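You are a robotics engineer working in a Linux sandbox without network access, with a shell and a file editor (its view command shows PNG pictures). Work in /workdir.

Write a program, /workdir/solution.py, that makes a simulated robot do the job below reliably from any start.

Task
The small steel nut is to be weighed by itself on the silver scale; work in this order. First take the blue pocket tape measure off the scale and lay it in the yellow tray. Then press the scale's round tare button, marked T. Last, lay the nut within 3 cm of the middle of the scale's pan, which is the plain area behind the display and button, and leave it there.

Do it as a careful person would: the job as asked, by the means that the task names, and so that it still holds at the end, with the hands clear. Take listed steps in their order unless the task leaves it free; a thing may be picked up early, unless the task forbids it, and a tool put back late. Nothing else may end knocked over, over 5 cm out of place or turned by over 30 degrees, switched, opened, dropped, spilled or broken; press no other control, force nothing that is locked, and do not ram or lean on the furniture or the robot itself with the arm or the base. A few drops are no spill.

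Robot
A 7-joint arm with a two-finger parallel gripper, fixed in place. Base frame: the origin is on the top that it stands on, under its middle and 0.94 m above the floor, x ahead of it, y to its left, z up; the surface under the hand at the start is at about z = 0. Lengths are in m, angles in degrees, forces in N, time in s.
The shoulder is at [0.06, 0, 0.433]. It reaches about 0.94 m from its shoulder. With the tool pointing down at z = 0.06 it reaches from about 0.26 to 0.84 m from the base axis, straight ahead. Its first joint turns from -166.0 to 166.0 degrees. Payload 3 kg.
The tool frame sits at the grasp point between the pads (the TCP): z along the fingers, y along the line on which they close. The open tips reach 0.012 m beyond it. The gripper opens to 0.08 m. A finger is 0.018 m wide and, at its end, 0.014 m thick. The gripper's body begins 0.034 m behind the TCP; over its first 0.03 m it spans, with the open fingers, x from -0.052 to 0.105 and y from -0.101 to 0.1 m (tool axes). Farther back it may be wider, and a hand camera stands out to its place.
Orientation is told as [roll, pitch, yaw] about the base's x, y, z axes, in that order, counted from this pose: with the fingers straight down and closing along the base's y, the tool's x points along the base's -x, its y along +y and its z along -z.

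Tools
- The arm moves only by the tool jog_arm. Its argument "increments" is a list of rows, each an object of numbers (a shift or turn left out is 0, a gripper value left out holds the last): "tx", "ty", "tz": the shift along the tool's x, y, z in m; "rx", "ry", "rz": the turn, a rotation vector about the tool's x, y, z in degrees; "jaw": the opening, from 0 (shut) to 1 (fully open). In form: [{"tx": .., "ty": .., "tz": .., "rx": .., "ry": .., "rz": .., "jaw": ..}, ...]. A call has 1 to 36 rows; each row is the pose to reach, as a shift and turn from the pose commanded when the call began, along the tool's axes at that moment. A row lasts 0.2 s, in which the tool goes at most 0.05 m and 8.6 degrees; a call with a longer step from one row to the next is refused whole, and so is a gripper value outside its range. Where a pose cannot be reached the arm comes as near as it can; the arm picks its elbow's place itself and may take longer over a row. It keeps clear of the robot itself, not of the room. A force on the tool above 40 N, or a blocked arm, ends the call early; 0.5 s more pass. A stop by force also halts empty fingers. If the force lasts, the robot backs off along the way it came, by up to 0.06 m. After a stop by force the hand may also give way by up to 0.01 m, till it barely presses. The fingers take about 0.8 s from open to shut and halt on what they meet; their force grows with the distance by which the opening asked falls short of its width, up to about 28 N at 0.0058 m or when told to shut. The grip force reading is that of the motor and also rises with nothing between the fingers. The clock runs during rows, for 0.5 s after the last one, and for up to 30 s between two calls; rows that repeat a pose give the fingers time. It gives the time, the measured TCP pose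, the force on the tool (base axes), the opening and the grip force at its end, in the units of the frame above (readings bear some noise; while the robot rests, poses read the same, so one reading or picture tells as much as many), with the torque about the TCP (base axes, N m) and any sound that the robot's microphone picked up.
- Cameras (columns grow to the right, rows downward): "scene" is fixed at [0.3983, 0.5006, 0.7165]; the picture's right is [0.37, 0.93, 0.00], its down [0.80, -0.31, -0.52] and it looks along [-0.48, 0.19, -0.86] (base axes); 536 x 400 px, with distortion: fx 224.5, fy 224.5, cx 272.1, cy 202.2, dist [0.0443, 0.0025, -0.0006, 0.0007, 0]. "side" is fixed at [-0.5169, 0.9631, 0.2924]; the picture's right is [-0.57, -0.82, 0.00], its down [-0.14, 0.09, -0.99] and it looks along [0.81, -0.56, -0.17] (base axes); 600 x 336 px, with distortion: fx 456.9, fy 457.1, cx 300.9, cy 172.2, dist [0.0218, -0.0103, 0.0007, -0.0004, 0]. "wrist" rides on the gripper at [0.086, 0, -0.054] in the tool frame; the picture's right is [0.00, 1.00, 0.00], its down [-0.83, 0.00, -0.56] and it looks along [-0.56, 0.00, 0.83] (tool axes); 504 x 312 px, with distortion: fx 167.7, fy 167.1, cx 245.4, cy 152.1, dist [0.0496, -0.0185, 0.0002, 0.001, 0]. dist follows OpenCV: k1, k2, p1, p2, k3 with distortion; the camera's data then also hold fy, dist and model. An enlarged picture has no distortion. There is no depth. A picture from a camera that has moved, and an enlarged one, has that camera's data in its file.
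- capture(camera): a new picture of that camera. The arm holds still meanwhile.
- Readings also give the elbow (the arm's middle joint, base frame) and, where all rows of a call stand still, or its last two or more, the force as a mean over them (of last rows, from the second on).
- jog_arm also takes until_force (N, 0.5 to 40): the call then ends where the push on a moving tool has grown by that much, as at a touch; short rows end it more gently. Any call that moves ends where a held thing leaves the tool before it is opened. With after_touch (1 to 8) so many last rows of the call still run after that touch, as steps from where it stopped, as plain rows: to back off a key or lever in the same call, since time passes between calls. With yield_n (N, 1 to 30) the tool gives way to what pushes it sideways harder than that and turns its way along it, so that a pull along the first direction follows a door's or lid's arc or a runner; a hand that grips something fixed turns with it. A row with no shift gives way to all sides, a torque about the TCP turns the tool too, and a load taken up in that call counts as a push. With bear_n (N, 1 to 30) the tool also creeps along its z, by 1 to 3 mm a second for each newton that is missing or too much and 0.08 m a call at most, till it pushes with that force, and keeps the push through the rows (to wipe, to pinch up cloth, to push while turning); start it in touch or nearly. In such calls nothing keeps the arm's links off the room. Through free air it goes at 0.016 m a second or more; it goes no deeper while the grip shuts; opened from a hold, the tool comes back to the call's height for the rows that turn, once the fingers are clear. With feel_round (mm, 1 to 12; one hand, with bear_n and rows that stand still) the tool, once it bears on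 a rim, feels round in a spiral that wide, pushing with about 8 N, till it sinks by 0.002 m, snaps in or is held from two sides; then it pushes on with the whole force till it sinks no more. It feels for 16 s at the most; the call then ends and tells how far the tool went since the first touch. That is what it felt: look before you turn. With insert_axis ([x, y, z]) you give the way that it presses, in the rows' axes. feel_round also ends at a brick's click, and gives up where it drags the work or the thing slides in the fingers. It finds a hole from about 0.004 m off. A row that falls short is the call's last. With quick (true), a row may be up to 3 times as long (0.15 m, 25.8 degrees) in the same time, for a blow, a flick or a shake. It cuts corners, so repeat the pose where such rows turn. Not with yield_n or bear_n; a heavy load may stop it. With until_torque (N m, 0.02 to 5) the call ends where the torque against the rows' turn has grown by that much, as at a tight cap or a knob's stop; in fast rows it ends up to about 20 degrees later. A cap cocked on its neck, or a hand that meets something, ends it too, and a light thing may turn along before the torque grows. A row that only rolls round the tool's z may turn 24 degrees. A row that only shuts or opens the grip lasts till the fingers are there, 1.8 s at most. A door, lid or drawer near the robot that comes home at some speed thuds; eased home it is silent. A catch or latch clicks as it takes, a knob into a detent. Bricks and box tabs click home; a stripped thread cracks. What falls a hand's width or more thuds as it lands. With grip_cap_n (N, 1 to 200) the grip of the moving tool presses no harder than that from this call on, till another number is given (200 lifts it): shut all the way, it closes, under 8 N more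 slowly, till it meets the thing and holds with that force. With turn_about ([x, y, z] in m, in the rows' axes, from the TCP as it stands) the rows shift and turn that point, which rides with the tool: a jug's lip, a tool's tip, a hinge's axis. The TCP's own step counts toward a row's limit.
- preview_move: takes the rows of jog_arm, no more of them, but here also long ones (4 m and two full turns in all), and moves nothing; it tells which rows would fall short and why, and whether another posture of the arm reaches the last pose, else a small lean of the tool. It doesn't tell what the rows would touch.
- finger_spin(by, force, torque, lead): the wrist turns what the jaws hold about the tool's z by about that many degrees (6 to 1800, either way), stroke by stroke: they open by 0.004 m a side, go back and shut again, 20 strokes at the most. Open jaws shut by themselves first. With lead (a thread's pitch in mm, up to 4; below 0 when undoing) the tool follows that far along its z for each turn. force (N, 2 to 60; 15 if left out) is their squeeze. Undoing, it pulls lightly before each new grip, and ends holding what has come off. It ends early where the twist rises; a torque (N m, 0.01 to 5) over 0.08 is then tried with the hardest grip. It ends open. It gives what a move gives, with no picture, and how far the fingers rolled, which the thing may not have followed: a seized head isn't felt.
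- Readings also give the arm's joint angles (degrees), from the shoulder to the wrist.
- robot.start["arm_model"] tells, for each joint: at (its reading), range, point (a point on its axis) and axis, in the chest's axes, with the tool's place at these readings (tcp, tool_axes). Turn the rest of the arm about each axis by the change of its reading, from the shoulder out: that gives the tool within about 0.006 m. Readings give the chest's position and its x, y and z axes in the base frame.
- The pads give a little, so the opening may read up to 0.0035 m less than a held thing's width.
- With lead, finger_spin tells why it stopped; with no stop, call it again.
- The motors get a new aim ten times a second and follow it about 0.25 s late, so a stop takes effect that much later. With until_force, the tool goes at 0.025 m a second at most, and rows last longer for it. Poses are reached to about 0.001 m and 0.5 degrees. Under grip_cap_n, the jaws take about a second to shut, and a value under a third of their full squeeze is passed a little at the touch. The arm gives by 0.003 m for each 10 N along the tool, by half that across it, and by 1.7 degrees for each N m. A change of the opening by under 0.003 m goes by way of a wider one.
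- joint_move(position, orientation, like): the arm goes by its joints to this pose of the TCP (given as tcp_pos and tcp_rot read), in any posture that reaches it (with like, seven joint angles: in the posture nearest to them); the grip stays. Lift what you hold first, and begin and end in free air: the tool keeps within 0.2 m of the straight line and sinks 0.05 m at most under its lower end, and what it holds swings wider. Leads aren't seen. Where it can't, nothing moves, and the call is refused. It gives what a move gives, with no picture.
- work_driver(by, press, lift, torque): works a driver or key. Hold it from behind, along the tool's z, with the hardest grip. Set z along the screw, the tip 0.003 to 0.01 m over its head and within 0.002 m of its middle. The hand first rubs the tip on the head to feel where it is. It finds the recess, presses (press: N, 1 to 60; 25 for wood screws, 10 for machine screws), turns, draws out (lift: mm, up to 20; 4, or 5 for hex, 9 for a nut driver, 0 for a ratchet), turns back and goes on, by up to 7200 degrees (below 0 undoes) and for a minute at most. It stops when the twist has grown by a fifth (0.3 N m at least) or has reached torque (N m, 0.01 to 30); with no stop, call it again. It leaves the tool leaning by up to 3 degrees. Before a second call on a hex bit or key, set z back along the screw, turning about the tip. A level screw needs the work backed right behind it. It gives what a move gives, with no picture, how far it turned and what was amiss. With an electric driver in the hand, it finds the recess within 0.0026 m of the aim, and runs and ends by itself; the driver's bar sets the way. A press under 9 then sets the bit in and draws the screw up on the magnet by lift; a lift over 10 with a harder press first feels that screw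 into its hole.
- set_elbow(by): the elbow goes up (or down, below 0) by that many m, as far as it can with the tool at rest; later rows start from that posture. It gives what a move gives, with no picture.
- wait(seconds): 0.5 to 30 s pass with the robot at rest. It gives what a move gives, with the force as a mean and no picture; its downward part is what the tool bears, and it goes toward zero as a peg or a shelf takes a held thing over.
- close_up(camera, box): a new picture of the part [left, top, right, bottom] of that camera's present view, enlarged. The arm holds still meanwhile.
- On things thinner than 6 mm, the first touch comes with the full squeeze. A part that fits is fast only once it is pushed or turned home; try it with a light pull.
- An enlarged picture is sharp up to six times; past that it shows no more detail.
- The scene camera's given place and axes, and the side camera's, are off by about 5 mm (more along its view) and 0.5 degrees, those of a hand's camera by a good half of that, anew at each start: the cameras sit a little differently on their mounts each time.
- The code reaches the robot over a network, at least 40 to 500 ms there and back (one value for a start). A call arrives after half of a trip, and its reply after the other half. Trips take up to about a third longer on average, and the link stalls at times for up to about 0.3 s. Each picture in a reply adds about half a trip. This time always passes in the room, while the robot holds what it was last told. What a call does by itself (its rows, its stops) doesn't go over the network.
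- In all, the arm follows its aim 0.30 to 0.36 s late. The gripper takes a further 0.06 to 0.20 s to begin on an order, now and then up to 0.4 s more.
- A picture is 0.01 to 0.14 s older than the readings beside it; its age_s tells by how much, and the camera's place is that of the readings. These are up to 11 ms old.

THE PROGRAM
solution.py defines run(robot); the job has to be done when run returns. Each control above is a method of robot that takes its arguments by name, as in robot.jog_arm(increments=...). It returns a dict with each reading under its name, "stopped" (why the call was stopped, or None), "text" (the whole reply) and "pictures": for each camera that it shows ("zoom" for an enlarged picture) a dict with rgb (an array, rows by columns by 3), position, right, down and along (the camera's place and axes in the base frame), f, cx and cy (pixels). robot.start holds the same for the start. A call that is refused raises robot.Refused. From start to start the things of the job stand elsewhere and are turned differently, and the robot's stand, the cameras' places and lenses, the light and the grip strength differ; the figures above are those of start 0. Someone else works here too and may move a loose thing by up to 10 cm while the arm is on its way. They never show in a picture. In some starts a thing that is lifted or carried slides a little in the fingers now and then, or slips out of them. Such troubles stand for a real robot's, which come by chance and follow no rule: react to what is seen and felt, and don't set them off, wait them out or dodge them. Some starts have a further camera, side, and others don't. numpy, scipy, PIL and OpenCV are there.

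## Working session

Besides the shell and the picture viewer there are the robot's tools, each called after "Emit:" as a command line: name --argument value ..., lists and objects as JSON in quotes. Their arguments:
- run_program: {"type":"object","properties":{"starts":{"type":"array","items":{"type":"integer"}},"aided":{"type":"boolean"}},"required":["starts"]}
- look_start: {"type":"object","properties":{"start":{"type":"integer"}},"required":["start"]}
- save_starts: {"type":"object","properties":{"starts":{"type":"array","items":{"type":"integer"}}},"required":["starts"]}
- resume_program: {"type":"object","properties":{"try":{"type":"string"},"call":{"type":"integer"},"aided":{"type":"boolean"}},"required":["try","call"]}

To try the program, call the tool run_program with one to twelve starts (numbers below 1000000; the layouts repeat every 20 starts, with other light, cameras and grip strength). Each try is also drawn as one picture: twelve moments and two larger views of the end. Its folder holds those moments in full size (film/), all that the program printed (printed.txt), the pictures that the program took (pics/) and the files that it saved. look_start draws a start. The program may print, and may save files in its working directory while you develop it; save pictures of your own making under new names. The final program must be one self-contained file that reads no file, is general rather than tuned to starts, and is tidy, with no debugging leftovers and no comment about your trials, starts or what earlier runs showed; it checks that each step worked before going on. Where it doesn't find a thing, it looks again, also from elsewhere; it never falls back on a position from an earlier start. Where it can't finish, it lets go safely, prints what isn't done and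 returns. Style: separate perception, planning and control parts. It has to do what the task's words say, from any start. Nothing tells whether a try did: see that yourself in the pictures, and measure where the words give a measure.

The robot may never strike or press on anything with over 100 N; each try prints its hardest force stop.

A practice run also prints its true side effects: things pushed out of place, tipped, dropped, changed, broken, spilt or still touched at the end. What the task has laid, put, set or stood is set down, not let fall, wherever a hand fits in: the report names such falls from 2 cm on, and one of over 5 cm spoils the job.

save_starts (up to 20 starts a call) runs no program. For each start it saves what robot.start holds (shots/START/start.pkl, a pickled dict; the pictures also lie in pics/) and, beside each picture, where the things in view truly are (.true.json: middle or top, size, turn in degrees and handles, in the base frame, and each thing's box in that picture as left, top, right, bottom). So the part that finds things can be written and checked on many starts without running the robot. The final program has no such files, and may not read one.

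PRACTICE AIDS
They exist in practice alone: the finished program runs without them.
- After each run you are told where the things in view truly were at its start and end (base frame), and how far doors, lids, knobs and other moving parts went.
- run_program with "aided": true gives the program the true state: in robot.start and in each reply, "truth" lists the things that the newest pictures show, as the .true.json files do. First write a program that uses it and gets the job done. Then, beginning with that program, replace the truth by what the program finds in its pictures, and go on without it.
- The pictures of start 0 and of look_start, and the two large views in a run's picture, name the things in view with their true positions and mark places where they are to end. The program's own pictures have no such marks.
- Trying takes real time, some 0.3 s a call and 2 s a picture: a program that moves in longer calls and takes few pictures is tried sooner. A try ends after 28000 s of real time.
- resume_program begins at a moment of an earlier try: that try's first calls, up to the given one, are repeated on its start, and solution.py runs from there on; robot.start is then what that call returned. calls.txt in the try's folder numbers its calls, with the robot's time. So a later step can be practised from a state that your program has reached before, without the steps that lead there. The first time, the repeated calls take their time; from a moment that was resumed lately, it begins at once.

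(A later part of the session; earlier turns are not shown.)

View /workdir/runs/038_start4001/film.png

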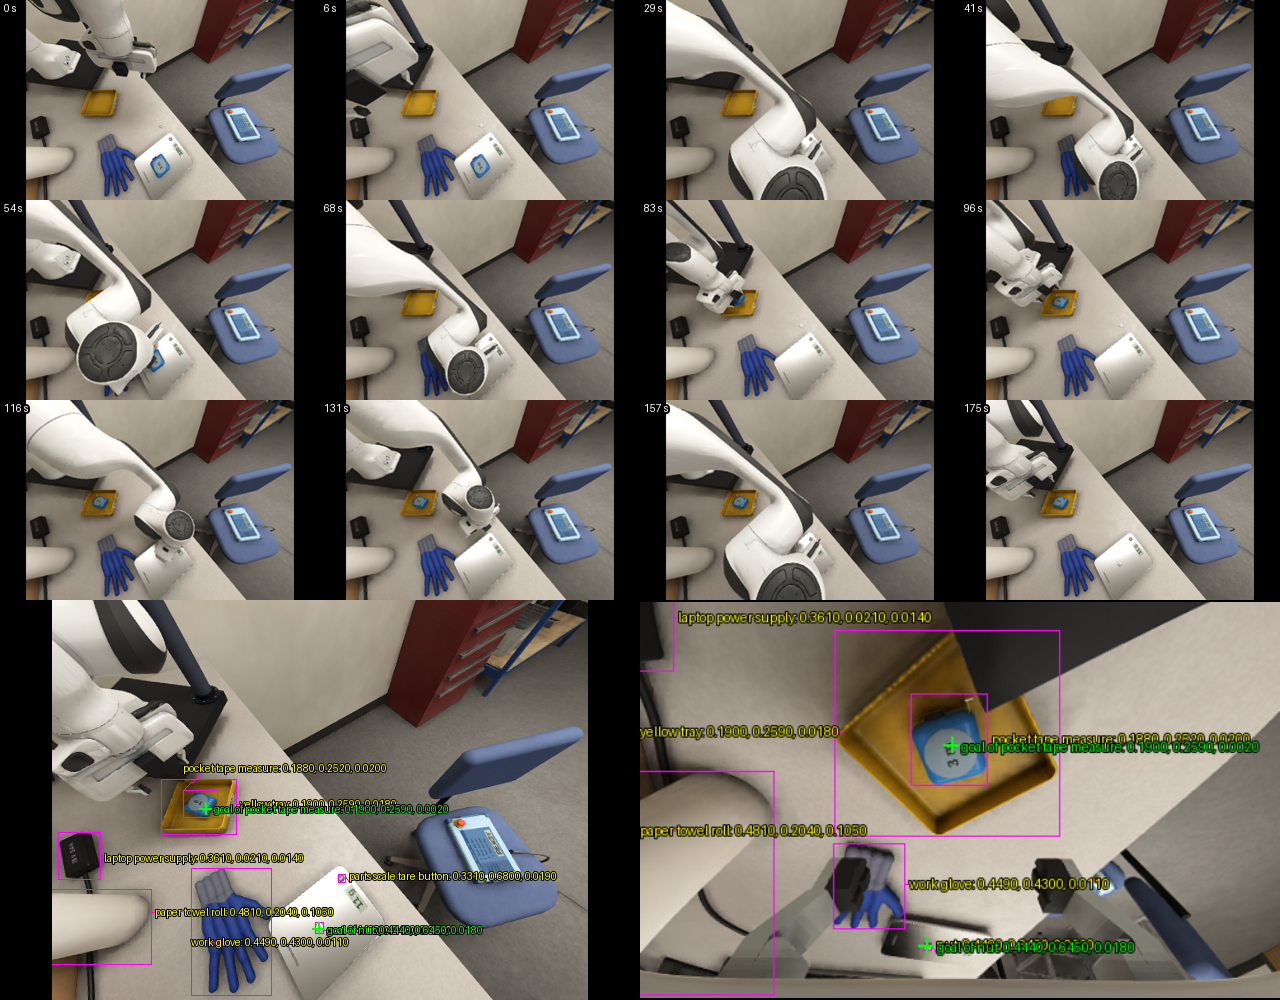

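View /workdir/runs/038_start4002/film.png

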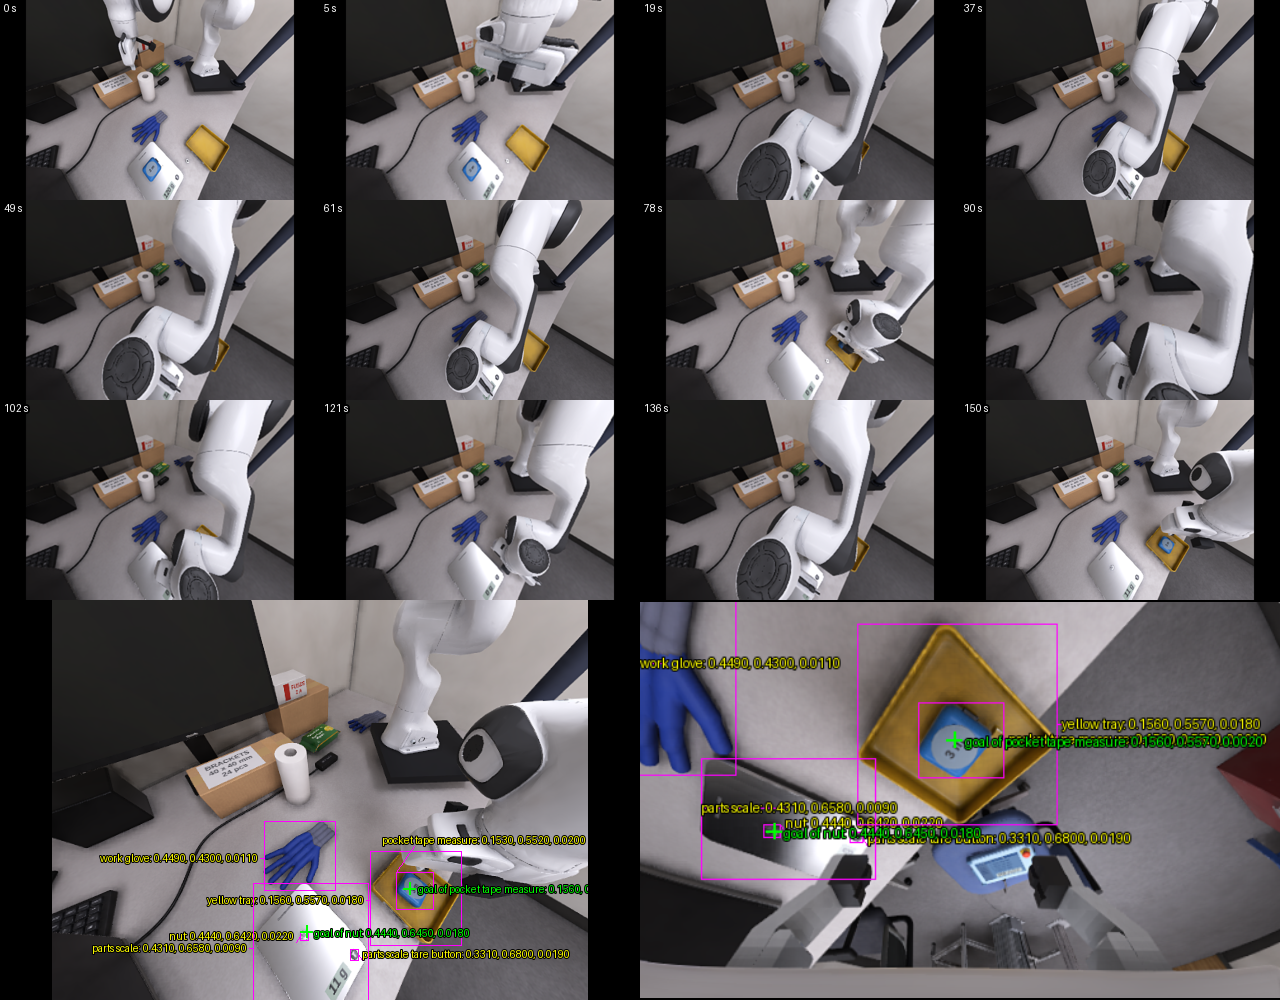

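```bash
cd /workdir && md5sum solution.py dev/final_v4.py && ls runs | tail -12 && cat runs/038_start4001/printed.txt runs/038_start4002/printed.txt
```

```text
a8f11e5cfc69d4b35af7b8fdf857337e  solution.py
a8f11e5cfc69d4b35af7b8fdf857337e  dev/final_v4.py
037_start413
037_start418
038_start4000
038_start4001
038_start4002
038_start4003
038_start4004
038_start4005
038_start4006
038_start4007
038_start4008
038_start4009
Trying again to lay the tape measure in the tray: the tape measure slipped out of the fingers.
Done: the tape measure is in the tray, the scale is tared, and the nut lies on its pan.
Trying again to lay the tape measure in the tray: the tape measure slipped out of the fingers.
Done: the tape measure is in the tray, the scale is tared, and the nut lies on its pan.
```

Emit:
run_program --starts '[4010,4011,4012,4013,4014,4015,4016,4017,4018,4019]' --aided false

```text
start 4010: the program ran to its end; ended at 150 s after 102 calls; force stops 0; side effects: none; picture: runs/039_start4010/film.png
truly, at the start (base frame, m): pocket tape measure middle [0.405, 0.608, 0.034], turned -135.0 degrees; yellow to test tray top [0.019, 0.366, 0.002], turned -153.0 degrees; parts scale tare button middle [0.296, 0.644, 0.019], slid to -0.0 (shut 0.0, open 0.002); nut middle [0.233, 0.587, 0.004], turned -135.0 degrees; parts scale pan top [0.408, 0.61, 0.018], turned -135.0 degrees; yellow tray middle [0.019, 0.366, 0.018], turned -153.0 degrees
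truly, at the end (base frame, m): pocket tape measure middle [0.016, 0.362, 0.02], turned -135.0 degrees; yellow to test tray top [0.019, 0.366, 0.002], turned -153.0 degrees; parts scale tare button middle [0.296, 0.644, 0.019], slid to -0.0 (shut 0.0, open 0.002); nut middle [0.407, 0.611, 0.022], turned -120.0 degrees; parts scale pan top [0.408, 0.61, 0.018], turned -135.0 degrees; yellow tray middle [0.019, 0.366, 0.018], turned -153.0 degrees; work glove middle [0.414, 0.395, 0.011]
truly, parts that move: parts scale tare button slides from 0 (shut) to 2 (open) mm: -0 at the start, -0 to 2 on the way, -0 at the end; laptop lid turns from 0 (shut) to 125 (open) degrees: 96 at the start, 96 to 96 on the way, 96 at the end
Done: the tape measure is in the tray, the scale is tared, and the nut lies on its pan.

start 4011: the program ran to its end; ended at 154 s after 105 calls; force stops 0; side effects: none; picture: runs/039_start4011/film.png
truly, at the start (base frame, m): pocket tape measure middle [0.717, 0.193, 0.034], turned 180.0 degrees; yellow to test tray top [0.214, 0.297, 0.002], turned -26.0 degrees; parts scale tare button middle [0.665, 0.296, 0.019], slid to -0.0 (shut 0.0, open 0.002); nut middle [0.58, 0.3, 0.004], turned 180.0 degrees; parts scale pan top [0.72, 0.192, 0.018], turned 180.0 degrees; work glove middle [0.572, 0.036, 0.011]; paper towel roll middle [0.434, -0.146, 0.105], turned 180.0 degrees; yellow tray middle [0.214, 0.297, 0.018], turned -26.0 degrees; parts scale middle [0.72, 0.21, 0.009], turned 180.0 degrees
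truly, at the end (base frame, m): pocket tape measure middle [0.21, 0.296, 0.02], turned 180.0 degrees; yellow to test tray top [0.214, 0.297, 0.002], turned -26.0 degrees; parts scale tare button middle [0.665, 0.296, 0.019], slid to -0.0 (shut 0.0, open 0.002); nut middle [0.72, 0.19, 0.022], turned -164.0 degrees; parts scale pan top [0.72, 0.192, 0.018], turned 180.0 degrees; yellow tray middle [0.214, 0.297, 0.018], turned -26.0 degrees
truly, parts that move: parts scale tare button slides from 0 (shut) to 2 (open) mm: -0 at the start, -0 to 2 on the way, -0 at the end; laptop lid turns from 0 (shut) to 125 (open) degrees: 96 at the start, 96 to 96 on the way, 96 at the end
Done: the tape measure is in the tray, the scale is tared, and the nut lies on its pan.

start 4012: the program ran to its end; ended at 262 s after 189 calls; force stops 0; side effects: none; picture: runs/039_start4012/film.png
truly, at the start (base frame, m): pocket tape measure middle [0.405, 0.608, 0.034], turned -135.0 degrees; yellow to test tray top [0.073, 0.349, 0.002], turned 161.0 degrees; parts scale tare button middle [0.296, 0.644, 0.019], slid to -0.0 (shut 0.0, open 0.002); nut middle [0.233, 0.587, 0.004], turned -135.0 degrees; parts scale pan top [0.408, 0.61, 0.018], turned -135.0 degrees; paper towel roll middle [0.445, 0.169, 0.105], turned -135.0 degrees; work glove middle [0.414, 0.395, 0.011]; long cardboard box middle [0.612, 0.103, 0.068], turned -143.0 degrees; laptop lead middle [0.628, 0.286, 0.005]; right monitor screen middle [0.776, 0.057, 0.402], turned to 2.9 degrees (shut -4.0, open 14.0)
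truly, at the end (base frame, m): pocket tape measure middle [0.069, 0.345, 0.02], turned -135.0 degrees; yellow to test tray top [0.073, 0.349, 0.002], turned 161.0 degrees; parts scale tare button middle [0.296, 0.644, 0.019], slid to -0.0 (shut 0.0, open 0.002); nut middle [0.412, 0.609, 0.022], turned -120.0 degrees; parts scale pan top [0.408, 0.61, 0.018], turned -135.0 degrees; yellow tray middle [0.073, 0.349, 0.018], turned 161.0 degrees; work glove middle [0.414, 0.395, 0.011]; paper towel roll middle [0.445, 0.169, 0.105], turned -135.0 degrees
truly, parts that move: parts scale tare button slides from 0 (shut) to 2 (open) mm: -0 at the start, -0 to 2 on the way, -0 at the end; right monitor screen turns from -4 (shut) to 14 (open) degrees: 2.9 at the start, 2.9 to 2.9 on the way, 2.9 at the end; laptop lid turns from 0 (shut) to 125 (open) degrees: 96 at the start, 96 to 96 on the way, 96 at the end
Trying again to lay the nut on the middle of the pan: the nut slipped out of the fingers.
Trying again to lay the nut on the middle of the pan: the nut slipped out of the fingers.
Trying again to lay the nut on the middle of the pan: the nut slipped out of the fingers.
Trying again to lay the nut on the middle of the pan: the nut slipped out of the fingers.
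Done: the tape measure is in the tray, the scale is tared, and the nut lies on its pan.

start 4013: the program ran to its end; ended at 194 s after 121 calls; force stops 0; side effects: none; picture: runs/039_start4013/film.png
truly, at the start (base frame, m): pocket tape measure middle [0.37, 0.643, 0.034], turned -135.0 degrees; yellow to test tray top [0.014, 0.354, 0.002], turned 0.0 degrees; parts scale tare button middle [0.261, 0.68, 0.019], slid to -0.0 (shut 0.0, open 0.002); nut middle [0.198, 0.622, 0.004], turned -135.0 degrees; parts scale pan top [0.373, 0.645, 0.018], turned -135.0 degrees; yellow tray middle [0.014, 0.354, 0.018], turned 0.0 degrees
truly, at the end (base frame, m): pocket tape measure middle [0.012, 0.348, 0.02], turned -134.0 degrees; yellow to test tray top [0.014, 0.353, 0.002], turned 0.0 degrees; parts scale tare button middle [0.261, 0.68, 0.019], slid to -0.0 (shut 0.0, open 0.002); nut middle [0.38, 0.647, 0.022], turned -176.0 degrees; parts scale pan top [0.373, 0.645, 0.018], turned -135.0 degrees; yellow tray middle [0.014, 0.353, 0.018], turned 0.0 degrees; work glove middle [0.378, 0.43, 0.011]; paper towel roll middle [0.41, 0.204, 0.105], turned -135.0 degrees
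truly, parts that move: parts scale tare button slides from 0 (shut) to 2 (open) mm: -0 at the start, -0 to 2 on the way, -0 at the end; pull-out desk tray slides from 0 (shut) to 250 (open) mm: 0 at the start, 0 to 0 on the way, 0 at the end; laptop lid turns from 0 (shut) to 125 (open) degrees: 96 at the start, 96 to 96 on the way, 96 at the end
Trying again to lay the tape measure in the tray: the tape measure slipped out of the fingers.
Done: the tape measure is in the tray, the scale is tared, and the nut lies on its pan.

start 4014: the program ran to its end; ended at 145 s after 106 calls; force stops 0; side effects: none; picture: runs/039_start4014/film.png
truly, at the start (base frame, m): pocket tape measure middle [0.667, 0.193, 0.034], turned 180.0 degrees; yellow to test tray top [0.179, 0.277, 0.002], turned -73.0 degrees; parts scale tare button middle [0.615, 0.296, 0.019], slid to -0.0 (shut 0.0, open 0.002); nut middle [0.53, 0.3, 0.004], turned -180.0 degrees; parts scale pan top [0.67, 0.192, 0.018], turned 180.0 degrees; paper towel roll middle [0.384, -0.146, 0.105], turned -180.0 degrees; work glove middle [0.522, 0.037, 0.011]; laptop lead middle [0.597, -0.192, 0.005]; long cardboard box middle [0.455, -0.31, 0.068], turned 172.0 degrees; parts scale middle [0.67, 0.21, 0.009], turned 180.0 degrees; laptop lid middle [0.913, 0.059, 0.159], turned to 96.0 degrees (shut 0.0, open 125.0)
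truly, at the end (base frame, m): pocket tape measure middle [0.175, 0.281, 0.02], turned 180.0 degrees; yellow to test tray top [0.179, 0.277, 0.002], turned -73.0 degrees; parts scale tare button middle [0.615, 0.296, 0.019], slid to -0.0 (shut 0.0, open 0.002); nut middle [0.668, 0.191, 0.022], turned 137.0 degrees; parts scale pan top [0.67, 0.192, 0.018], turned 180.0 degrees; yellow tray middle [0.179, 0.277, 0.018], turned -73.0 degrees
truly, parts that move: parts scale tare button slides from 0 (shut) to 2 (open) mm: -0 at the start, -0 to 2 on the way, -0 at the end; laptop lid turns from 0 (shut) to 125 (open) degrees: 96 at the start, 96 to 96 on the way, 96 at the end; right monitor screen turns from -4 (shut) to 14 (open) degrees: 2.9 at the start, 2.9 to 2.9 on the way, 2.9 at the end
Done: the tape measure is in the tray, the scale is tared, and the nut lies on its pan.

start 4015: the program ran to its end; ended at 127 s after 99 calls; force stops 0; side effects: none; picture: runs/039_start4015/film.png
truly, at the start (base frame, m): pocket tape measure middle [0.37, 0.573, 0.034], turned -135.0 degrees; yellow to test tray top [0.081, 0.465, 0.002], turned -63.0 degrees; parts scale tare button middle [0.261, 0.609, 0.019], slid to -0.0 (shut 0.0, open 0.002); nut middle [0.198, 0.552, 0.004], turned -135.0 degrees; parts scale pan top [0.373, 0.574, 0.018], turned -135.0 degrees; paper towel roll middle [0.41, 0.133, 0.105], turned -135.0 degrees; work glove middle [0.378, 0.359, 0.011]; parts scale middle [0.36, 0.587, 0.009], turned -135.0 degrees; yellow tray middle [0.081, 0.465, 0.018], turned -63.0 degrees; laptop lead middle [0.593, 0.251, 0.005]; long cardboard box middle [0.576, 0.067, 0.068], turned -143.0 degrees
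truly, at the end (base frame, m): pocket tape measure middle [0.079, 0.46, 0.02], turned -135.0 degrees; yellow to test tray top [0.081, 0.465, 0.002], turned -63.0 degrees; parts scale tare button middle [0.261, 0.609, 0.019], slid to -0.0 (shut 0.0, open 0.002); nut middle [0.376, 0.576, 0.022], turned -179.0 degrees; parts scale pan top [0.373, 0.574, 0.018], turned -135.0 degrees; yellow tray middle [0.081, 0.465, 0.018], turned -63.0 degrees; parts scale middle [0.36, 0.587, 0.009], turned -135.0 degrees; work glove middle [0.378, 0.359, 0.011]; pull-out desk tray middle [0.361, 0.502, -0.099], slid to 0.0 (shut 0.0, open 0.25)
truly, parts that move: parts scale tare button slides from 0 (shut) to 2 (open) mm: -0 at the start, -0 to 2 on the way, -0 at the end; pull-out desk tray slides from 0 (shut) to 250 (open) mm: 0 at the start, 0 to 0 on the way, 0 at the end; laptop lid turns from 0 (shut) to 125 (open) degrees: 96 at the start, 96 to 96 on the way, 96 at the end
Done: the tape measure is in the tray, the scale is tared, and the nut lies on its pan.

start 4016: the program ran to its end; ended at 161 s after 99 calls; force stops 0; side effects: none; picture: runs/039_start4016/film.png
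truly, at the start (base frame, m): pocket tape measure middle [0.37, 0.643, 0.034], turned -135.0 degrees; yellow to test tray top [0.012, 0.38, 0.002], turned 36.0 degrees; parts scale tare button middle [0.261, 0.68, 0.019], slid to -0.0 (shut 0.0, open 0.002); nut middle [0.198, 0.622, 0.004], turned -135.0 degrees; parts scale pan top [0.373, 0.645, 0.018], turned -135.0 degrees; yellow tray middle [0.012, 0.38, 0.018], turned 36.0 degrees; work glove middle [0.378, 0.43, 0.011]; paper towel roll middle [0.41, 0.204, 0.105], turned -135.0 degrees
truly, at the end (base frame, m): pocket tape measure middle [0.006, 0.377, 0.02], turned -135.0 degrees; yellow to test tray top [0.012, 0.38, 0.002], turned 36.0 degrees; parts scale tare button middle [0.261, 0.68, 0.019], slid to -0.0 (shut 0.0, open 0.002); nut middle [0.371, 0.645, 0.022], turned -176.0 degrees; parts scale pan top [0.373, 0.645, 0.018], turned -135.0 degrees; yellow tray middle [0.012, 0.38, 0.018], turned 36.0 degrees; work glove middle [0.378, 0.43, 0.011]; paper towel roll middle [0.41, 0.204, 0.105], turned -135.0 degrees
truly, parts that move: parts scale tare button slides from 0 (shut) to 2 (open) mm: -0 at the start, -0 to 2 on the way, -0 at the end; pull-out desk tray slides from 0 (shut) to 250 (open) mm: 0 at the start, 0 to 0 on the way, 0 at the end; laptop lid turns from 0 (shut) to 125 (open) degrees: 96 at the start, 96 to 96 on the way, 96 at the end
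Done: the tape measure is in the tray, the scale is tared, and the nut lies on its pan.

start 4017: the program ran to its end; ended at 181 s after 108 calls; force stops 0; side effects: none; picture: runs/039_start4017/film.png
truly, at the start (base frame, m): pocket tape measure middle [0.37, 0.643, 0.034], turned -135.0 degrees; yellow to test tray top [0.13, 0.338, 0.002], turned 55.0 degrees; parts scale tare button middle [0.261, 0.68, 0.019], slid to -0.0 (shut 0.0, open 0.002); nut middle [0.198, 0.622, 0.004], turned -135.0 degrees; parts scale pan top [0.373, 0.645, 0.018], turned -135.0 degrees; paper towel roll middle [0.41, 0.204, 0.105], turned -135.0 degrees; long cardboard box middle [0.576, 0.138, 0.068], turned -143.0 degrees; laptop power supply middle [0.29, 0.021, 0.014], turned -135.0 degrees; laptop lead middle [0.593, 0.321, 0.005]; right monitor screen middle [0.74, 0.093, 0.402], turned to 2.9 degrees (shut -4.0, open 14.0); work glove middle [0.378, 0.43, 0.011]; right monitor middle [0.755, 0.073, 0.172], turned -142.0 degrees; pack of surface wipes middle [0.315, -0.145, 0.027], turned -131.0 degrees; fuse carton middle [0.46, -0.247, 0.208], turned -140.0 degrees; yellow tray middle [0.13, 0.338, 0.018], turned 55.0 degrees
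truly, at the end (base frame, m): pocket tape measure middle [0.125, 0.334, 0.02], turned -135.0 degrees; yellow to test tray top [0.13, 0.338, 0.002], turned 55.0 degrees; parts scale tare button middle [0.261, 0.68, 0.019], slid to -0.0 (shut 0.0, open 0.002); nut middle [0.373, 0.645, 0.022], turned -176.0 degrees; parts scale pan top [0.373, 0.645, 0.018], turned -135.0 degrees; yellow tray middle [0.13, 0.338, 0.018], turned 55.0 degrees; work glove middle [0.378, 0.43, 0.011]; paper towel roll middle [0.41, 0.204, 0.105], turned -135.0 degrees; laptop power supply middle [0.29, 0.021, 0.014], turned -135.0 degrees; parts scale middle [0.36, 0.658, 0.009], turned -135.0 degrees
truly, parts that move: parts scale tare button slides from 0 (shut) to 2 (open) mm: -0 at the start, -0 to 2 on the way, -0 at the end; right monitor screen turns from -4 (shut) to 14 (open) degrees: 2.9 at the start, 2.9 to 2.9 on the way, 2.9 at the end; laptop lid turns from 0 (shut) to 125 (open) degrees: 96 at the start, 96 to 96 on the way, 96 at the end
Done: the tape measure is in the tray, the scale is tared, and the nut lies on its pan.

start 4018: the program ran to its end; ended at 156 s after 100 calls; force stops 0; side effects: none; picture: runs/039_start4018/film.png
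truly, at the start (base frame, m): pocket tape measure middle [0.37, 0.714, 0.034], turned -135.0 degrees; yellow to test tray top [0.076, 0.572, 0.002], turned 99.0 degrees; parts scale tare button middle [0.261, 0.75, 0.019], slid to -0.0 (shut 0.0, open 0.002); nut middle [0.198, 0.693, 0.004], turned -135.0 degrees; parts scale pan top [0.373, 0.716, 0.018], turned -135.0 degrees; yellow tray middle [0.076, 0.572, 0.018], turned 99.0 degrees
truly, at the end (base frame, m): pocket tape measure middle [0.071, 0.57, 0.02], turned -135.0 degrees; yellow to test tray top [0.076, 0.572, 0.002], turned 99.0 degrees; parts scale tare button middle [0.261, 0.75, 0.019], slid to -0.0 (shut 0.0, open 0.002); nut middle [0.369, 0.71, 0.022], turned -174.0 degrees; parts scale pan top [0.373, 0.716, 0.018], turned -135.0 degrees; yellow tray middle [0.076, 0.572, 0.018], turned 99.0 degrees; work glove middle [0.378, 0.501, 0.011]; parts scale middle [0.36, 0.729, 0.009], turned -135.0 degrees; pull-out desk tray middle [0.361, 0.643, -0.099], slid to 0.0 (shut 0.0, open 0.25)
truly, parts that move: parts scale tare button slides from 0 (shut) to 2 (open) mm: -0 at the start, -0 to 2 on the way, -0 at the end; pull-out desk tray slides from 0 (shut) to 250 (open) mm: 0 at the start, 0 to 0 on the way, 0 at the end; laptop lid turns from 0 (shut) to 125 (open) degrees: 96 at the start, 96 to 96 on the way, 96 at the end
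Done: the tape measure is in the tray, the scale is tared, and the nut lies on its pan.

start 4019: the program ran to its end; ended at 154 s after 115 calls; force stops 0; side effects: none; picture: runs/039_start4019/film.png
truly, at the start (base frame, m): pocket tape measure middle [0.717, 0.193, 0.034], turned 180.0 degrees; yellow to test tray top [0.318, 0.289, 0.002], turned 11.0 degrees; parts scale tare button middle [0.665, 0.296, 0.019], slid to -0.0 (shut 0.0, open 0.002); nut middle [0.58, 0.3, 0.004], turned 180.0 degrees; parts scale pan top [0.72, 0.192, 0.018], turned 180.0 degrees; work glove middle [0.572, 0.036, 0.011]; paper towel roll middle [0.434, -0.146, 0.105], turned 180.0 degrees; yellow tray middle [0.318, 0.289, 0.018], turned 11.0 degrees; parts scale middle [0.72, 0.21, 0.009], turned 180.0 degrees
truly, at the end (base frame, m): pocket tape measure middle [0.313, 0.29, 0.02], turned 180.0 degrees; yellow to test tray top [0.318, 0.289, 0.002], turned 11.0 degrees; parts scale tare button middle [0.665, 0.296, 0.019], slid to -0.0 (shut 0.0, open 0.002); nut middle [0.721, 0.19, 0.022], turned -163.0 degrees; parts scale pan top [0.72, 0.192, 0.018], turned 180.0 degrees; yellow tray middle [0.318, 0.289, 0.018], turned 11.0 degrees; work glove middle [0.572, 0.036, 0.011]
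truly, parts that move: parts scale tare button slides from 0 (shut) to 2 (open) mm: -0 at the start, -0 to 2 on the way, -0 at the end; pull-out desk tray slides from 0 (shut) to 250 (open) mm: 0 at the start, 0 to 0 on the way, 0 at the end; laptop lid turns from 0 (shut) to 125 (open) degrees: 96 at the start, 96 to 96 on the way, 96 at the end
Done: the tape measure is in the tray, the scale is tared, and the nut lies on its pan.
```

View /workdir/runs/039_start4012/film.png

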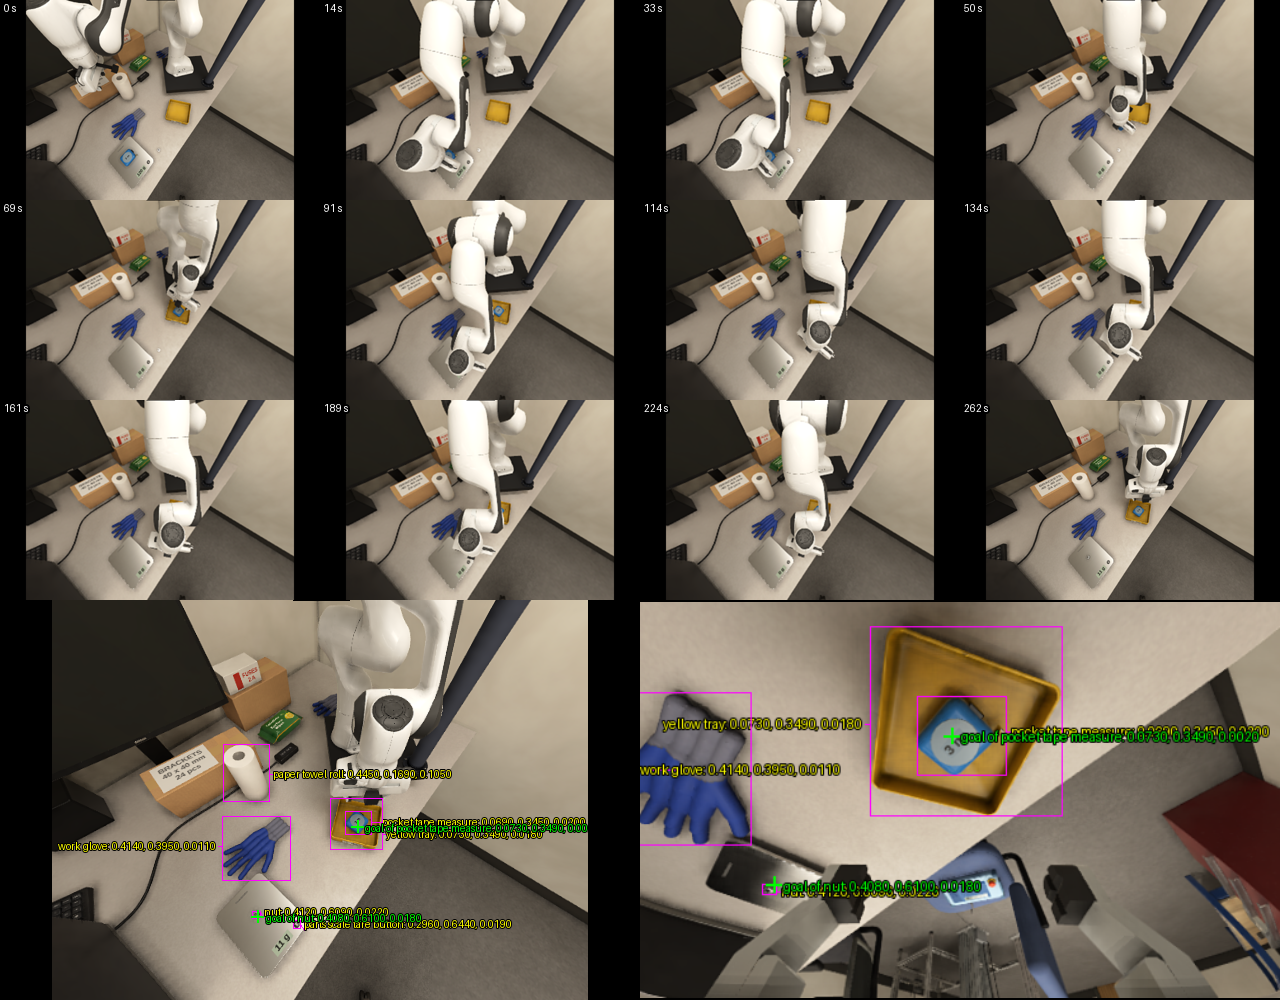

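```bash
cd /workdir && ls runs/039_start4012 runs/039_start4012/pics | head -100 && sed -n 60,200p runs/039_start4012/calls.txt | cut -c1-220
```

```text
runs/039_start4012:
calls.txt
film
film.png
pics
printed.txt
solution.py

runs/039_start4012/pics:
000_scene.json
000_scene.png
000_side.json
000_side.png
000_wrist.json
000_wrist.png
001_scene.json
001_scene.png
002_zoom.json
002_zoom.png
007_wrist.json
007_wrist.png
008_zoom.json
008_zoom.png
010_wrist.json
010_wrist.png
011_zoom.json
011_zoom.png
012_zoom.json
012_zoom.png
015_zoom.json
015_zoom.png
017_zoom.json
017_zoom.png
020_zoom.json
020_zoom.png
022_zoom.json
022_zoom.png
026_zoom.json
026_zoom.png
028_zoom.json
028_zoom.png
029_wrist.json
029_wrist.png
033_zoom.json
033_zoom.png
035_zoom.json
035_zoom.png
039_scene.json
039_scene.png
041_wrist.json
041_wrist.png
044_wrist.json
044_wrist.png
047_wrist.json
047_wrist.png
051_wrist.json
051_wrist.png
059_zoom.json
059_zoom.png
060_wrist.json
060_wrist.png
063_zoom.json
063_zoom.png
065_zoom.json
065_zoom.png
068_zoom.json
068_zoom.png
071_zoom.json
071_zoom.png
080_zoom.json
080_zoom.png
081_zoom.json
081_zoom.png
084_zoom.json
084_zoom.png
087_zoom.json
087_zoom.png
090_zoom.json
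090_zoom.png
093_zoom.json
093_zoom.png
095_zoom.json
095_zoom.png
096_wrist.json
096_wrist.png
097_zoom.json
097_zoom.png
100_zoom.json
100_zoom.png
103_zoom.json
103_zoom.png
105_zoom.json
105_zoom.png
119_zoom.json
119_zoom.png
120_wrist.json
120_wrist.png
121_zoom.json
121_zoom.png
124_zoom.json
60 85.3 s jog_arm
61 88.0 s jog_arm
62 90.8 s jog_arm
63 93.1 s jog_arm
64 95.0 s jog_arm
65 96.5 s jog_arm
66 96.7 s close_up
67 97.2 s close_up
68 98.3 s jog_arm
69 100.7 s jog_arm
70 100.9 s close_up
71 102.5 s jog_arm
72 102.7 s close_up
73 103.1 s preview_move
74 105.5 s jog_arm
75 105.7 s close_up
76 108.2 s jog_arm
77 108.4 s close_up
78 110.2 s jog_arm
79 110.4 s close_up
80 110.7 s capture
81 111.6 s close_up
82 114.0 s jog_arm
83 114.2 s close_up
84 114.5 s preview_move
85 116.0 s jog_arm
86 116.2 s close_up
87 118.6 s jog_arm
88 118.8 s close_up
89 120.4 s jog_arm
90 124.6 s jog_arm
91 126.0 s jog_arm
92 127.5 s jog_arm
93 127.7 s preview_move
94 130.6 s jog_arm
95 132.6 s jog_arm
96 134.3 s jog_arm
97 135.3 s jog_arm
98 137.6 s jog_arm
99 137.8 s close_up
100 138.1 s capture
101 139.1 s close_up
102 141.4 s jog_arm
103 141.6 s close_up
104 141.9 s preview_move
105 143.4 s jog_arm
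106 143.6 s close_up
107 146.0 s jog_arm
108 146.2 s close_up
109 148.0 s jog_arm
110 151.9 s jog_arm
111 153.3 s jog_arm
112 154.8 s jog_arm
113 155.0 s preview_move
114 157.1 s jog_arm
115 159.1 s jog_arm
116 160.8 s jog_arm
117 161.8 s jog_arm
118 163.3 s jog_arm
119 163.5 s close_up
120 165.1 s jog_arm
121 165.2 s close_up
122 165.6 s preview_move
123 167.7 s jog_arm
124 167.8 s close_up
125 170.2 s jog_arm
126 170.4 s close_up
127 172.1 s jog_arm
128 176.6 s jog_arm
129 178.0 s jog_arm
130 179.5 s jog_arm
131 179.7 s preview_move
132 182.9 s jog_arm
133 185.0 s jog_arm
134 186.7 s jog_arm
135 187.8 s jog_arm
136 189.2 s jog_arm
137 189.4 s close_up
138 189.7 s capture
139 190.6 s close_up
140 193.0 s jog_arm
141 193.2 s close_up
142 193.6 s preview_move
143 195.3 s jog_arm
144 195.5 s close_up
145 197.9 s jog_arm
146 198.1 s close_up
147 200.1 s jog_arm
148 204.3 s jog_arm
149 205.8 s jog_arm
150 207.2 s jog_arm
151 207.4 s preview_move
152 209.6 s jog_arm
153 211.7 s jog_arm
154 213.5 s jog_arm
155 214.6 s jog_arm
156 216.0 s jog_arm
157 216.2 s close_up
158 216.5 s capture
159 217.3 s close_up
160 219.4 s jog_arm
161 219.6 s close_up
162 219.9 s preview_move
163 221.6 s jog_arm
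164 221.8 s close_up
165 224.3 s jog_arm
166 224.5 s close_up
167 226.1 s jog_arm
168 230.2 s jog_arm
169 231.6 s jog_arm
170 233.1 s jog_arm
171 233.3 s preview_move
172 238.7 s jog_arm
173 238.9 s capture
174 242.0 s jog_arm
175 243.2 s jog_arm
176 245.5 s jog_arm
177 246.9 s jog_arm
178 248.3 s jog_arm
179 248.6 s close_up
180 251.0 s jog_arm
181 251.2 s close_up
182 252.4 s jog_arm
183 256.0 s jog_arm
184 256.2 s close_up
185 256.7 s capture
186 257.9 s jog_arm
187 259.3 s jog_arm
188 260.4 s jog_arm
189 262.4 s jog_arm
```

```bash
cd /workdir && cat dev/src/e_job*
```

```text
# --------------------------------------------------------------------- the job

ATTEMPTS = 8
CARRY_STEP = 0.012
TAPE, TRAY, SCALE, NUT = "tape measure", "tray", "scale", "nut"
HOVER_HEIGHT = {TAPE: 0.122, TRAY: 0.16, SCALE: 0.125, NUT: 0.09}
CLOSE_UP_SPAN = {TAPE: 0.12, TRAY: 0.3, SCALE: 0.12, NUT: 0.06}
GRIPPED_WIDTH = {TAPE: (0.025, 0.079), NUT: (0.006, 0.021)}


class Scout:
    """Finds things, moving the hand camera where needed, and remembers where it last saw them."""

    def __init__(self, robot, arm):
        self.arm = arm
        self.cameras = Cameras(robot, arm)
        self.seen = {}
        self.focus = arm.pose.position

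    def blocks(self, *without):
        makers = {SCALE: lambda pose: [scale_block(pose), button_block(pose)], TRAY: tray_walls,
                  TAPE: lambda pose: [tape_block(pose)]}
        return [block for name, make in makers.items() if name in self.seen and name not in without
                for block in make(self.seen[name])]

    def floors(self):
        makers = {SCALE: scale_block, TRAY: tray_floor}
        return [make(self.seen[name]) for name, make in makers.items() if name in self.seen]

    def floor_under(self, point):
        return max([floor.top for floor in self.floors() if floor.beside(point) < 0], default=0.0)

    def place_of(self, name):
        """The point to look at for a thing seen before."""
        pose = self.seen[name]
        return pose.to_base(BUTTON_MIDDLE * 0.6) if name == SCALE else pose.position

    def guesses(self, name, view):
        if name == NUT:
            return rough_nuts(view, self.focus)
        if name == TAPE:
            return rough_tapes(view)
        pose = (measure_tray if name == TRAY else measure_scale)(view)
        return [pose.position] if pose else []

    def measure(self, name, camera, near):
        """Measure a thing in a close-up of a place, and remember it; None if it is not there."""
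        view = self.cameras.look_closely(camera, near, CLOSE_UP_SPAN[name])
        if name in (TAPE, NUT):
            pose = (measure_tape if name == TAPE else measure_nut)(view, near, self.floors())
        else:
            pose = (measure_tray if name == TRAY else measure_scale)(view)
        if pose:
            self.seen[name] = pose
        return pose

    def glance(self, camera="wrist"):
        """Note the scale and the tray if one picture shows them; returns that picture.

        Only the hand camera's view of the tray is exact; else it counts where a thing is new or has moved.
        """
        view = self.cameras.look(camera)
        for name, pose in ((SCALE, measure_scale(view)), (TRAY, measure_tray(view))):
            if pose and ((name, camera) == (TRAY, "wrist") or name not in self.seen
                         or apart(pose.position, self.seen[name].position) > 0.025):
                self.seen[name] = pose
        return view

    def spot(self, name, camera, thoroughly=False):
        """Look for a thing from where the arm is; thoroughly means in enlarged parts round the focus too."""
        places = at_height(self.focus, 0) + np.vstack([np.zeros(3), ring(6, 0.25)]) if thoroughly else []
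        views = chain([self.glance(camera)], (self.cameras.look_closely(camera, place, 0.3) for place in places))
        return any(self.measure(name, camera, place) for view in views for place in self.guesses(name, view)[:3])

    def search(self, name):
        """Look for a thing with both cameras, from one lookout after another."""
        if name in self.seen:
            self.focus = self.seen.pop(name).position
        for swing, gaze in ((0, 0), (25, 60), (25, 0), (0, -50), (-25, 0), (0, 130)):
            with suppress(Mishap):
                self.arm.move(route(self.arm.pose, lookout(self.focus, swing, gaze)))
            if any(self.spot(name, camera, thoroughly=name in (SCALE, NUT)) for camera in ("wrist", "scene")):
                return
        raise GiveUp(f"the {name} is nowhere to be seen")

    def hover(self, name, yaw):
        """Hold the hand over a thing, or as near to that as the arm gets."""
        place = self.place_of(name)
        height = HOVER_HEIGHT[name] + (self.floor_under(place) if name == NUT else 0.0)
        pose = hand(at_radius(at_height(place, height), 0, EASY_REACH), yaw)
        self.arm.move(route(self.arm.pose, pose), tolerance=0.1)

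    def locate(self, name, yaw=None):
        """Measure a thing from close above till two looks agree, so that it is known to lie still.

        Where it does not show from one side, the others are tried, and then it is searched for.
        """
        sides = []
        for _ in range(14):
            if name not in self.seen:
                self.search(name)
            sides = sides or [0, 60, -60, 120]
            before = self.place_of(name)
            self.hover(name, (azimuth(before) if yaw is None else yaw) + sides[0])
            if self.measure(name, "wrist", before):
                if apart(self.place_of(name), before) < 0.003:
                    self.focus = before
                    return self.seen[name]
            elif not self.spot(name, "wrist"):
                del sides[0]
                if not sides:
                    self.search(name)
        raise GiveUp(f"the {name} cannot be measured")

    def still_there(self, name):
        """Whether a look from where the hand is shows a thing at its known place."""
        known, place = self.seen[name], self.place_of(name)
        there = self.measure(name, "wrist", place) and apart(self.place_of(name), place) < 0.006
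        self.seen[name] = known
        return there

    def calibrate(self):
        """Find the error of the hand camera's mount by looking at the tape measure from three sides."""
        for _ in range(3):
            place = self.locate(TAPE).position
            hands, views = [], []
            for side in (40, -40, 0):
                self.hover(TAPE, azimuth(place) + side)
                hands.append(self.arm.pose)
                views.append(self.cameras.look_closely("wrist", place, CLOSE_UP_SPAN[TAPE]))
            tapes = [labelled_tape(view, place) for view in views]
            if all(tape and tape.tilt < 7 for tape in tapes):
                error, spread = mount_error(hands, views, tapes, self.floor_under(place))
                if spread < 0.001 and np.linalg.norm(error) < 0.014:
                    self.cameras.mount_error = error
                    return


class Job:
    """The three steps, each repeated till a look shows that it has worked."""

    def __init__(self, robot):
        self.arm = Arm(robot)
        self.scout = Scout(robot, self.arm)
        self.hold = None
        self.tried = []  # the poses tried since the last grip that held
        self.steps = [("lay the tape measure in the tray", self.tape_into_tray),
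                      ("press the tare button", self.press_tare),
                      ("lay the nut on the middle of the pan", self.nut_onto_pan),
                      ("check that the tape measure is still in the tray", self.tape_into_tray)]

    def work(self):
        self.get_ready()
        while self.steps:
            name, step = self.steps[0]
            for _ in range(ATTEMPTS):
                try:
                    if step():
                        break
                except Mishap as mishap:
                    print(f"Trying again to {name}: {mishap}.")
                    self.let_go()
            else:
                raise GiveUp("too many attempts")
            self.steps.pop(0)

    def get_ready(self):
        """Bring the arm to a lookout over the work, find the things, and calibrate the hand camera."""
        arm, scout = self.arm, self.scout
        if scout.spot(TAPE, "scene"):
            scout.focus = scout.place_of(TAPE)
        arm.unfold(lookout(scout.focus))
        arm.set_gap(JAW_SPAN)
        if not scout.spot(TAPE, "wrist"):
            scout.search(TAPE)
        scout.focus = scout.place_of(TAPE)
        for name in (SCALE, NUT, TRAY):
            if name not in scout.seen:
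                scout.search(name)
        with suppress(Mishap):
            scout.calibrate()

    def first_feasible(self, poses, way_to, what):
        for pose in poses:
            if self.arm.can_pass([*way_to(pose), pose]):
                return pose
        raise Mishap(f"there is no way to {what}")

    def approach(self, name, plan, height):
        """Choose a pose to work on a thing in, and stand above it; the thing is checked from that side."""
        arm, scout = self.arm, self.scout
        for _ in range(4):
            before = scout.seen[name]
            pose = self.first_feasible(untried_first(plan(before), self.tried),
                                       lambda end: route(arm.pose, end.shifted(height * UP)), f"reach the {name}")
            now = scout.locate(name, hand_yaw(pose))
            if apart(now.position, before.position) < 0.005 and abs(wrap(now.yaw - before.yaw, 30)) < 8:
                pose = pose.shifted(at_height(now.position - before.position, 0))
                arm.move([pose.at_height(arm.pose.position[2]), pose.shifted(height * UP)], step=0.015)
                if scout.still_there(name):
                    return pose
                if apart(scout.locate(name, hand_yaw(pose)).position, now.position) < 0.003:
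                    arm.move([pose.at_height(arm.pose.position[2]), pose.shifted(height * UP)], step=0.015)
                    return pose
        raise Mishap(f"the {name} keeps moving")

    def grip(self, name, grasp, bottom):
        """Go down to a grasp and shut the fingers; at the nut they feel for what it lies on first."""
        arm, (least, most) = self.arm, GRIPPED_WIDTH[name]
        self.tried.append(grasp)
        if arm.lower(grasp, beyond=0.003 if name == NUT else 0.0, force=3 if name == NUT else 5):
            if arm.pose.position[2] > grasp.position[2] + 0.004:
                raise Mishap("the fingers met something on the way down")
            arm.ease_off()
        arm.set_gap(0)
        if not least < arm.gap < most:
            raise Mishap(f"the fingers did not shut on the {name} as they should")
        self.hold, self.tried = Hold(name, arm.pose, self.scout.seen[name], bottom), []

    def check_hold(self):
        """If the held thing is gone, it will be looked for under the hand first."""
        hold = self.hold
        if self.arm.gap < GRIPPED_WIDTH[hold.name][0]:
            self.hold = None
            self.scout.seen[hold.name] = hold.carried(self.arm.pose).at_height(hold.thing.position[2])
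            raise Mishap(f"the {hold.name} slipped out of the fingers")

    def carry(self, waypoints):
        try:
            self.arm.move(waypoints, step=CARRY_STEP)
        finally:
            self.check_hold()

    def set_down(self, pose, gap):
        """Lower the held thing till it rests where it should, open the fingers and draw back."""
        touched = self.arm.lower(pose, beyond=0.008, force=3)
        self.check_hold()
        if not touched or self.arm.pose.position[2] > pose.position[2] + 0.016:
            self.arm.rise(pose.position[2] + 0.03)
            return False
        self.arm.set_gap(max(gap, self.arm.gap + 0.01))
        self.hold = None
        self.arm.rise(TRAVEL_HEIGHT)
        return True

    def let_go(self):
        """Leave the hand empty, open and clear; what it holds is put back where it was taken from."""
        arm = self.arm
        if self.hold:
            with suppress(Mishap):
                self.carry(carry_route(arm.pose, self.hold.hand, max(arm.pose.position[2], self.hold.hand.position[2])))
        if self.hold:
            arm.lower(arm.pose.at_height(self.hold.height_for(0.0)), beyond=0.005, force=3)
        if arm.gap > 0.005:
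            arm.set_gap(arm.gap + 0.012)
        self.hold = None
        arm.rise(TRAVEL_HEIGHT)
        arm.set_gap(JAW_SPAN)

    def tape_into_tray(self):
        """Returns True if the tape measure lies in the tray; otherwise takes it there."""
        arm, scout = self.arm, self.scout
        arm.set_gap(JAW_SPAN)
        tape = scout.locate(TAPE)
        scout.glance()
        if lies_in(tape, scout.seen[TRAY]):
            return True
        floor = scout.floor_under(tape.position)
        try:
            grasp = self.approach(TAPE, lambda pose: tape_grasps(pose, floor, scout.blocks(TAPE)), 0.036)
            self.grip(TAPE, grasp, bottom=scout.seen[TAPE].to_base(TAPE_CASE)[:, 2].min())
        except Mishap:
            if is_propped(tape):
                self.push_tape_flat()
            raise
        scout.glance("scene")
        self.carry_tape_to_rim()
        self.set_tape_in_tray()
        return False

    def push_tape_flat(self):
        """Push a propped-up tape measure that the fingers could not take, so that it comes to lie flat."""
        arm = self.arm
        self.let_go()
        if is_propped(tape := self.scout.locate(TAPE)):
            start, end = push_off_prop(tape, self.scout.blocks(TAPE))
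            arm.set_gap(0)
            arm.move([*route(arm.pose, start)[:-1], start.shifted(0.03 * UP)])
            if not arm.lower(start, beyond=0.0, force=3):
                arm.follow(straight_path(start, end, 0.004), until_force=5)

    def way_into_tray(self):
        """The pose that sets the held tape measure down in the tray, and waypoints to above that."""
        start, hold = self.arm.pose, righted(self.hold)
        height = hold.height_for(TRAY_RIM + 0.01)
        placings = untried_first(tape_placings(hold, self.scout.seen[TRAY], start), self.tried)
        placing = self.first_feasible(placings, lambda end: carry_route(start, end, height), "reach into the tray")
        return placing, carry_route(start, placing, height)

    def carry_tape_to_rim(self):
        """Carry the tape measure up to the tray, and allow for how far it has slid down in the fingers by then."""
        def sag():
            return measure_sag(self.scout.cameras.look("wrist"), self.hold.carried(self.arm.pose))

        _, way = self.way_into_tray()
        if outside := short_of_tray(path_through(self.arm.pose, way, CARRY_STEP), self.scout.seen[TRAY]):
            before = sag()
            self.carry(outside)
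            after = sag()
            if None not in (before, after) and after - before > 0.003:
                self.hold = self.hold.sagged(after - before)

    def set_tape_in_tray(self):
        """Set the held tape measure down, once a look from above, from one side or another, confirms the tray."""
        scout = self.scout
        for _ in range(6):
            tray = scout.seen[TRAY]
            placing, way = self.way_into_tray()
            self.carry(way)
            if not (now := measure_tray(scout.cameras.look("wrist"), tray)):
                self.tried.append(placing)
                scout.glance("scene")
                continue
            scout.seen[TRAY] = now
            if apart(now.position, tray.position) < 0.003 and abs(wrap(now.yaw - tray.yaw, 90)) < 3:
                scout.seen[TAPE] = self.hold.carried(placing)
                if self.set_down(placing, TAPE_RELEASE_GAP):
                    return
        raise Mishap("the tape measure could not be set down in the tray")

    def display_shows_zero(self):
        scale = self.scout.locate(SCALE)
        return display_glyphs(self.scout.cameras.look_closely("wrist", scale.position, 0.07), scale) == 2

    def press_tare(self):
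        """Returns True once the button has clicked and the display shows zero."""
        arm, scout = self.arm, self.scout
        scout.locate(SCALE)
        touch = self.approach(SCALE, button_touches, 0.03)
        arm.set_gap(0)
        arm.move([touch.shifted(0.01 * UP), touch.shifted(0.002 * UP)], step=0.004)
        if not arm.press(force=4):
            raise Mishap("the button did not click")
        self.let_go()
        return self.display_shows_zero()

    def nut_onto_pan(self):
        """Returns True if the nut lies on the middle of the pan; otherwise takes it there."""
        arm, scout = self.arm, self.scout
        arm.set_gap(JAW_SPAN)
        nut = scout.locate(NUT)
        floor = scout.floor_under(nut.position)
        if floor == SCALE_TOP and apart(nut.position, scout.locate(SCALE).to_base(PAN_MIDDLE)) < 0.02:
            return True
        grasp = self.approach(NUT, lambda pose: nut_grasps(pose, floor, scout.blocks()), 0.025)
        arm.set_gap(NUT_GAP)
        self.grip(NUT, grasp, bottom=floor)
        if apart((clear := drawn_clear(self.hold, scout.blocks())).position, arm.pose.position) > 0.001:
            self.carry([clear])
        self.take_nut_to_pan()
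        return False

    def take_nut_to_pan(self):
        """Carry the held nut low over the scale, and set it down if the scale is still where it was."""
        arm, scout = self.arm, self.scout
        for _ in range(4):
            scale = scout.seen[SCALE]
            highest = highest_between(arm.pose.position, scale.to_base(PAN_MIDDLE), scout.blocks())
            height = self.hold.height_for(highest + 0.011)
            placing = self.first_feasible(nut_placings(self.hold, scale),
                                          lambda end: carry_route(arm.pose, end, height), "reach the pan")
            self.carry(carry_route(arm.pose, placing, height))
            scout.glance()
            if scout.seen[SCALE] is scale:
                scout.seen[NUT] = self.hold.carried(placing)
                if self.set_down(placing, NUT_GAP):
                    return
        raise Mishap("the nut could not be set down on the pan")


def run(robot):
    job = Job(robot)
    try:
        job.work()
        print("Done: the tape measure is in the tray, the scale is tared, and the nut lies on its pan.")
    except Exception as reason:  # whatever it is, the hand has to end empty and clear
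        print(f"Stopped: {reason}. Not done: {'; '.join(name for name, _ in job.steps)}.")
    with suppress(robot.Refused):
        job.let_go()
        job.arm.rise(0.2)
```

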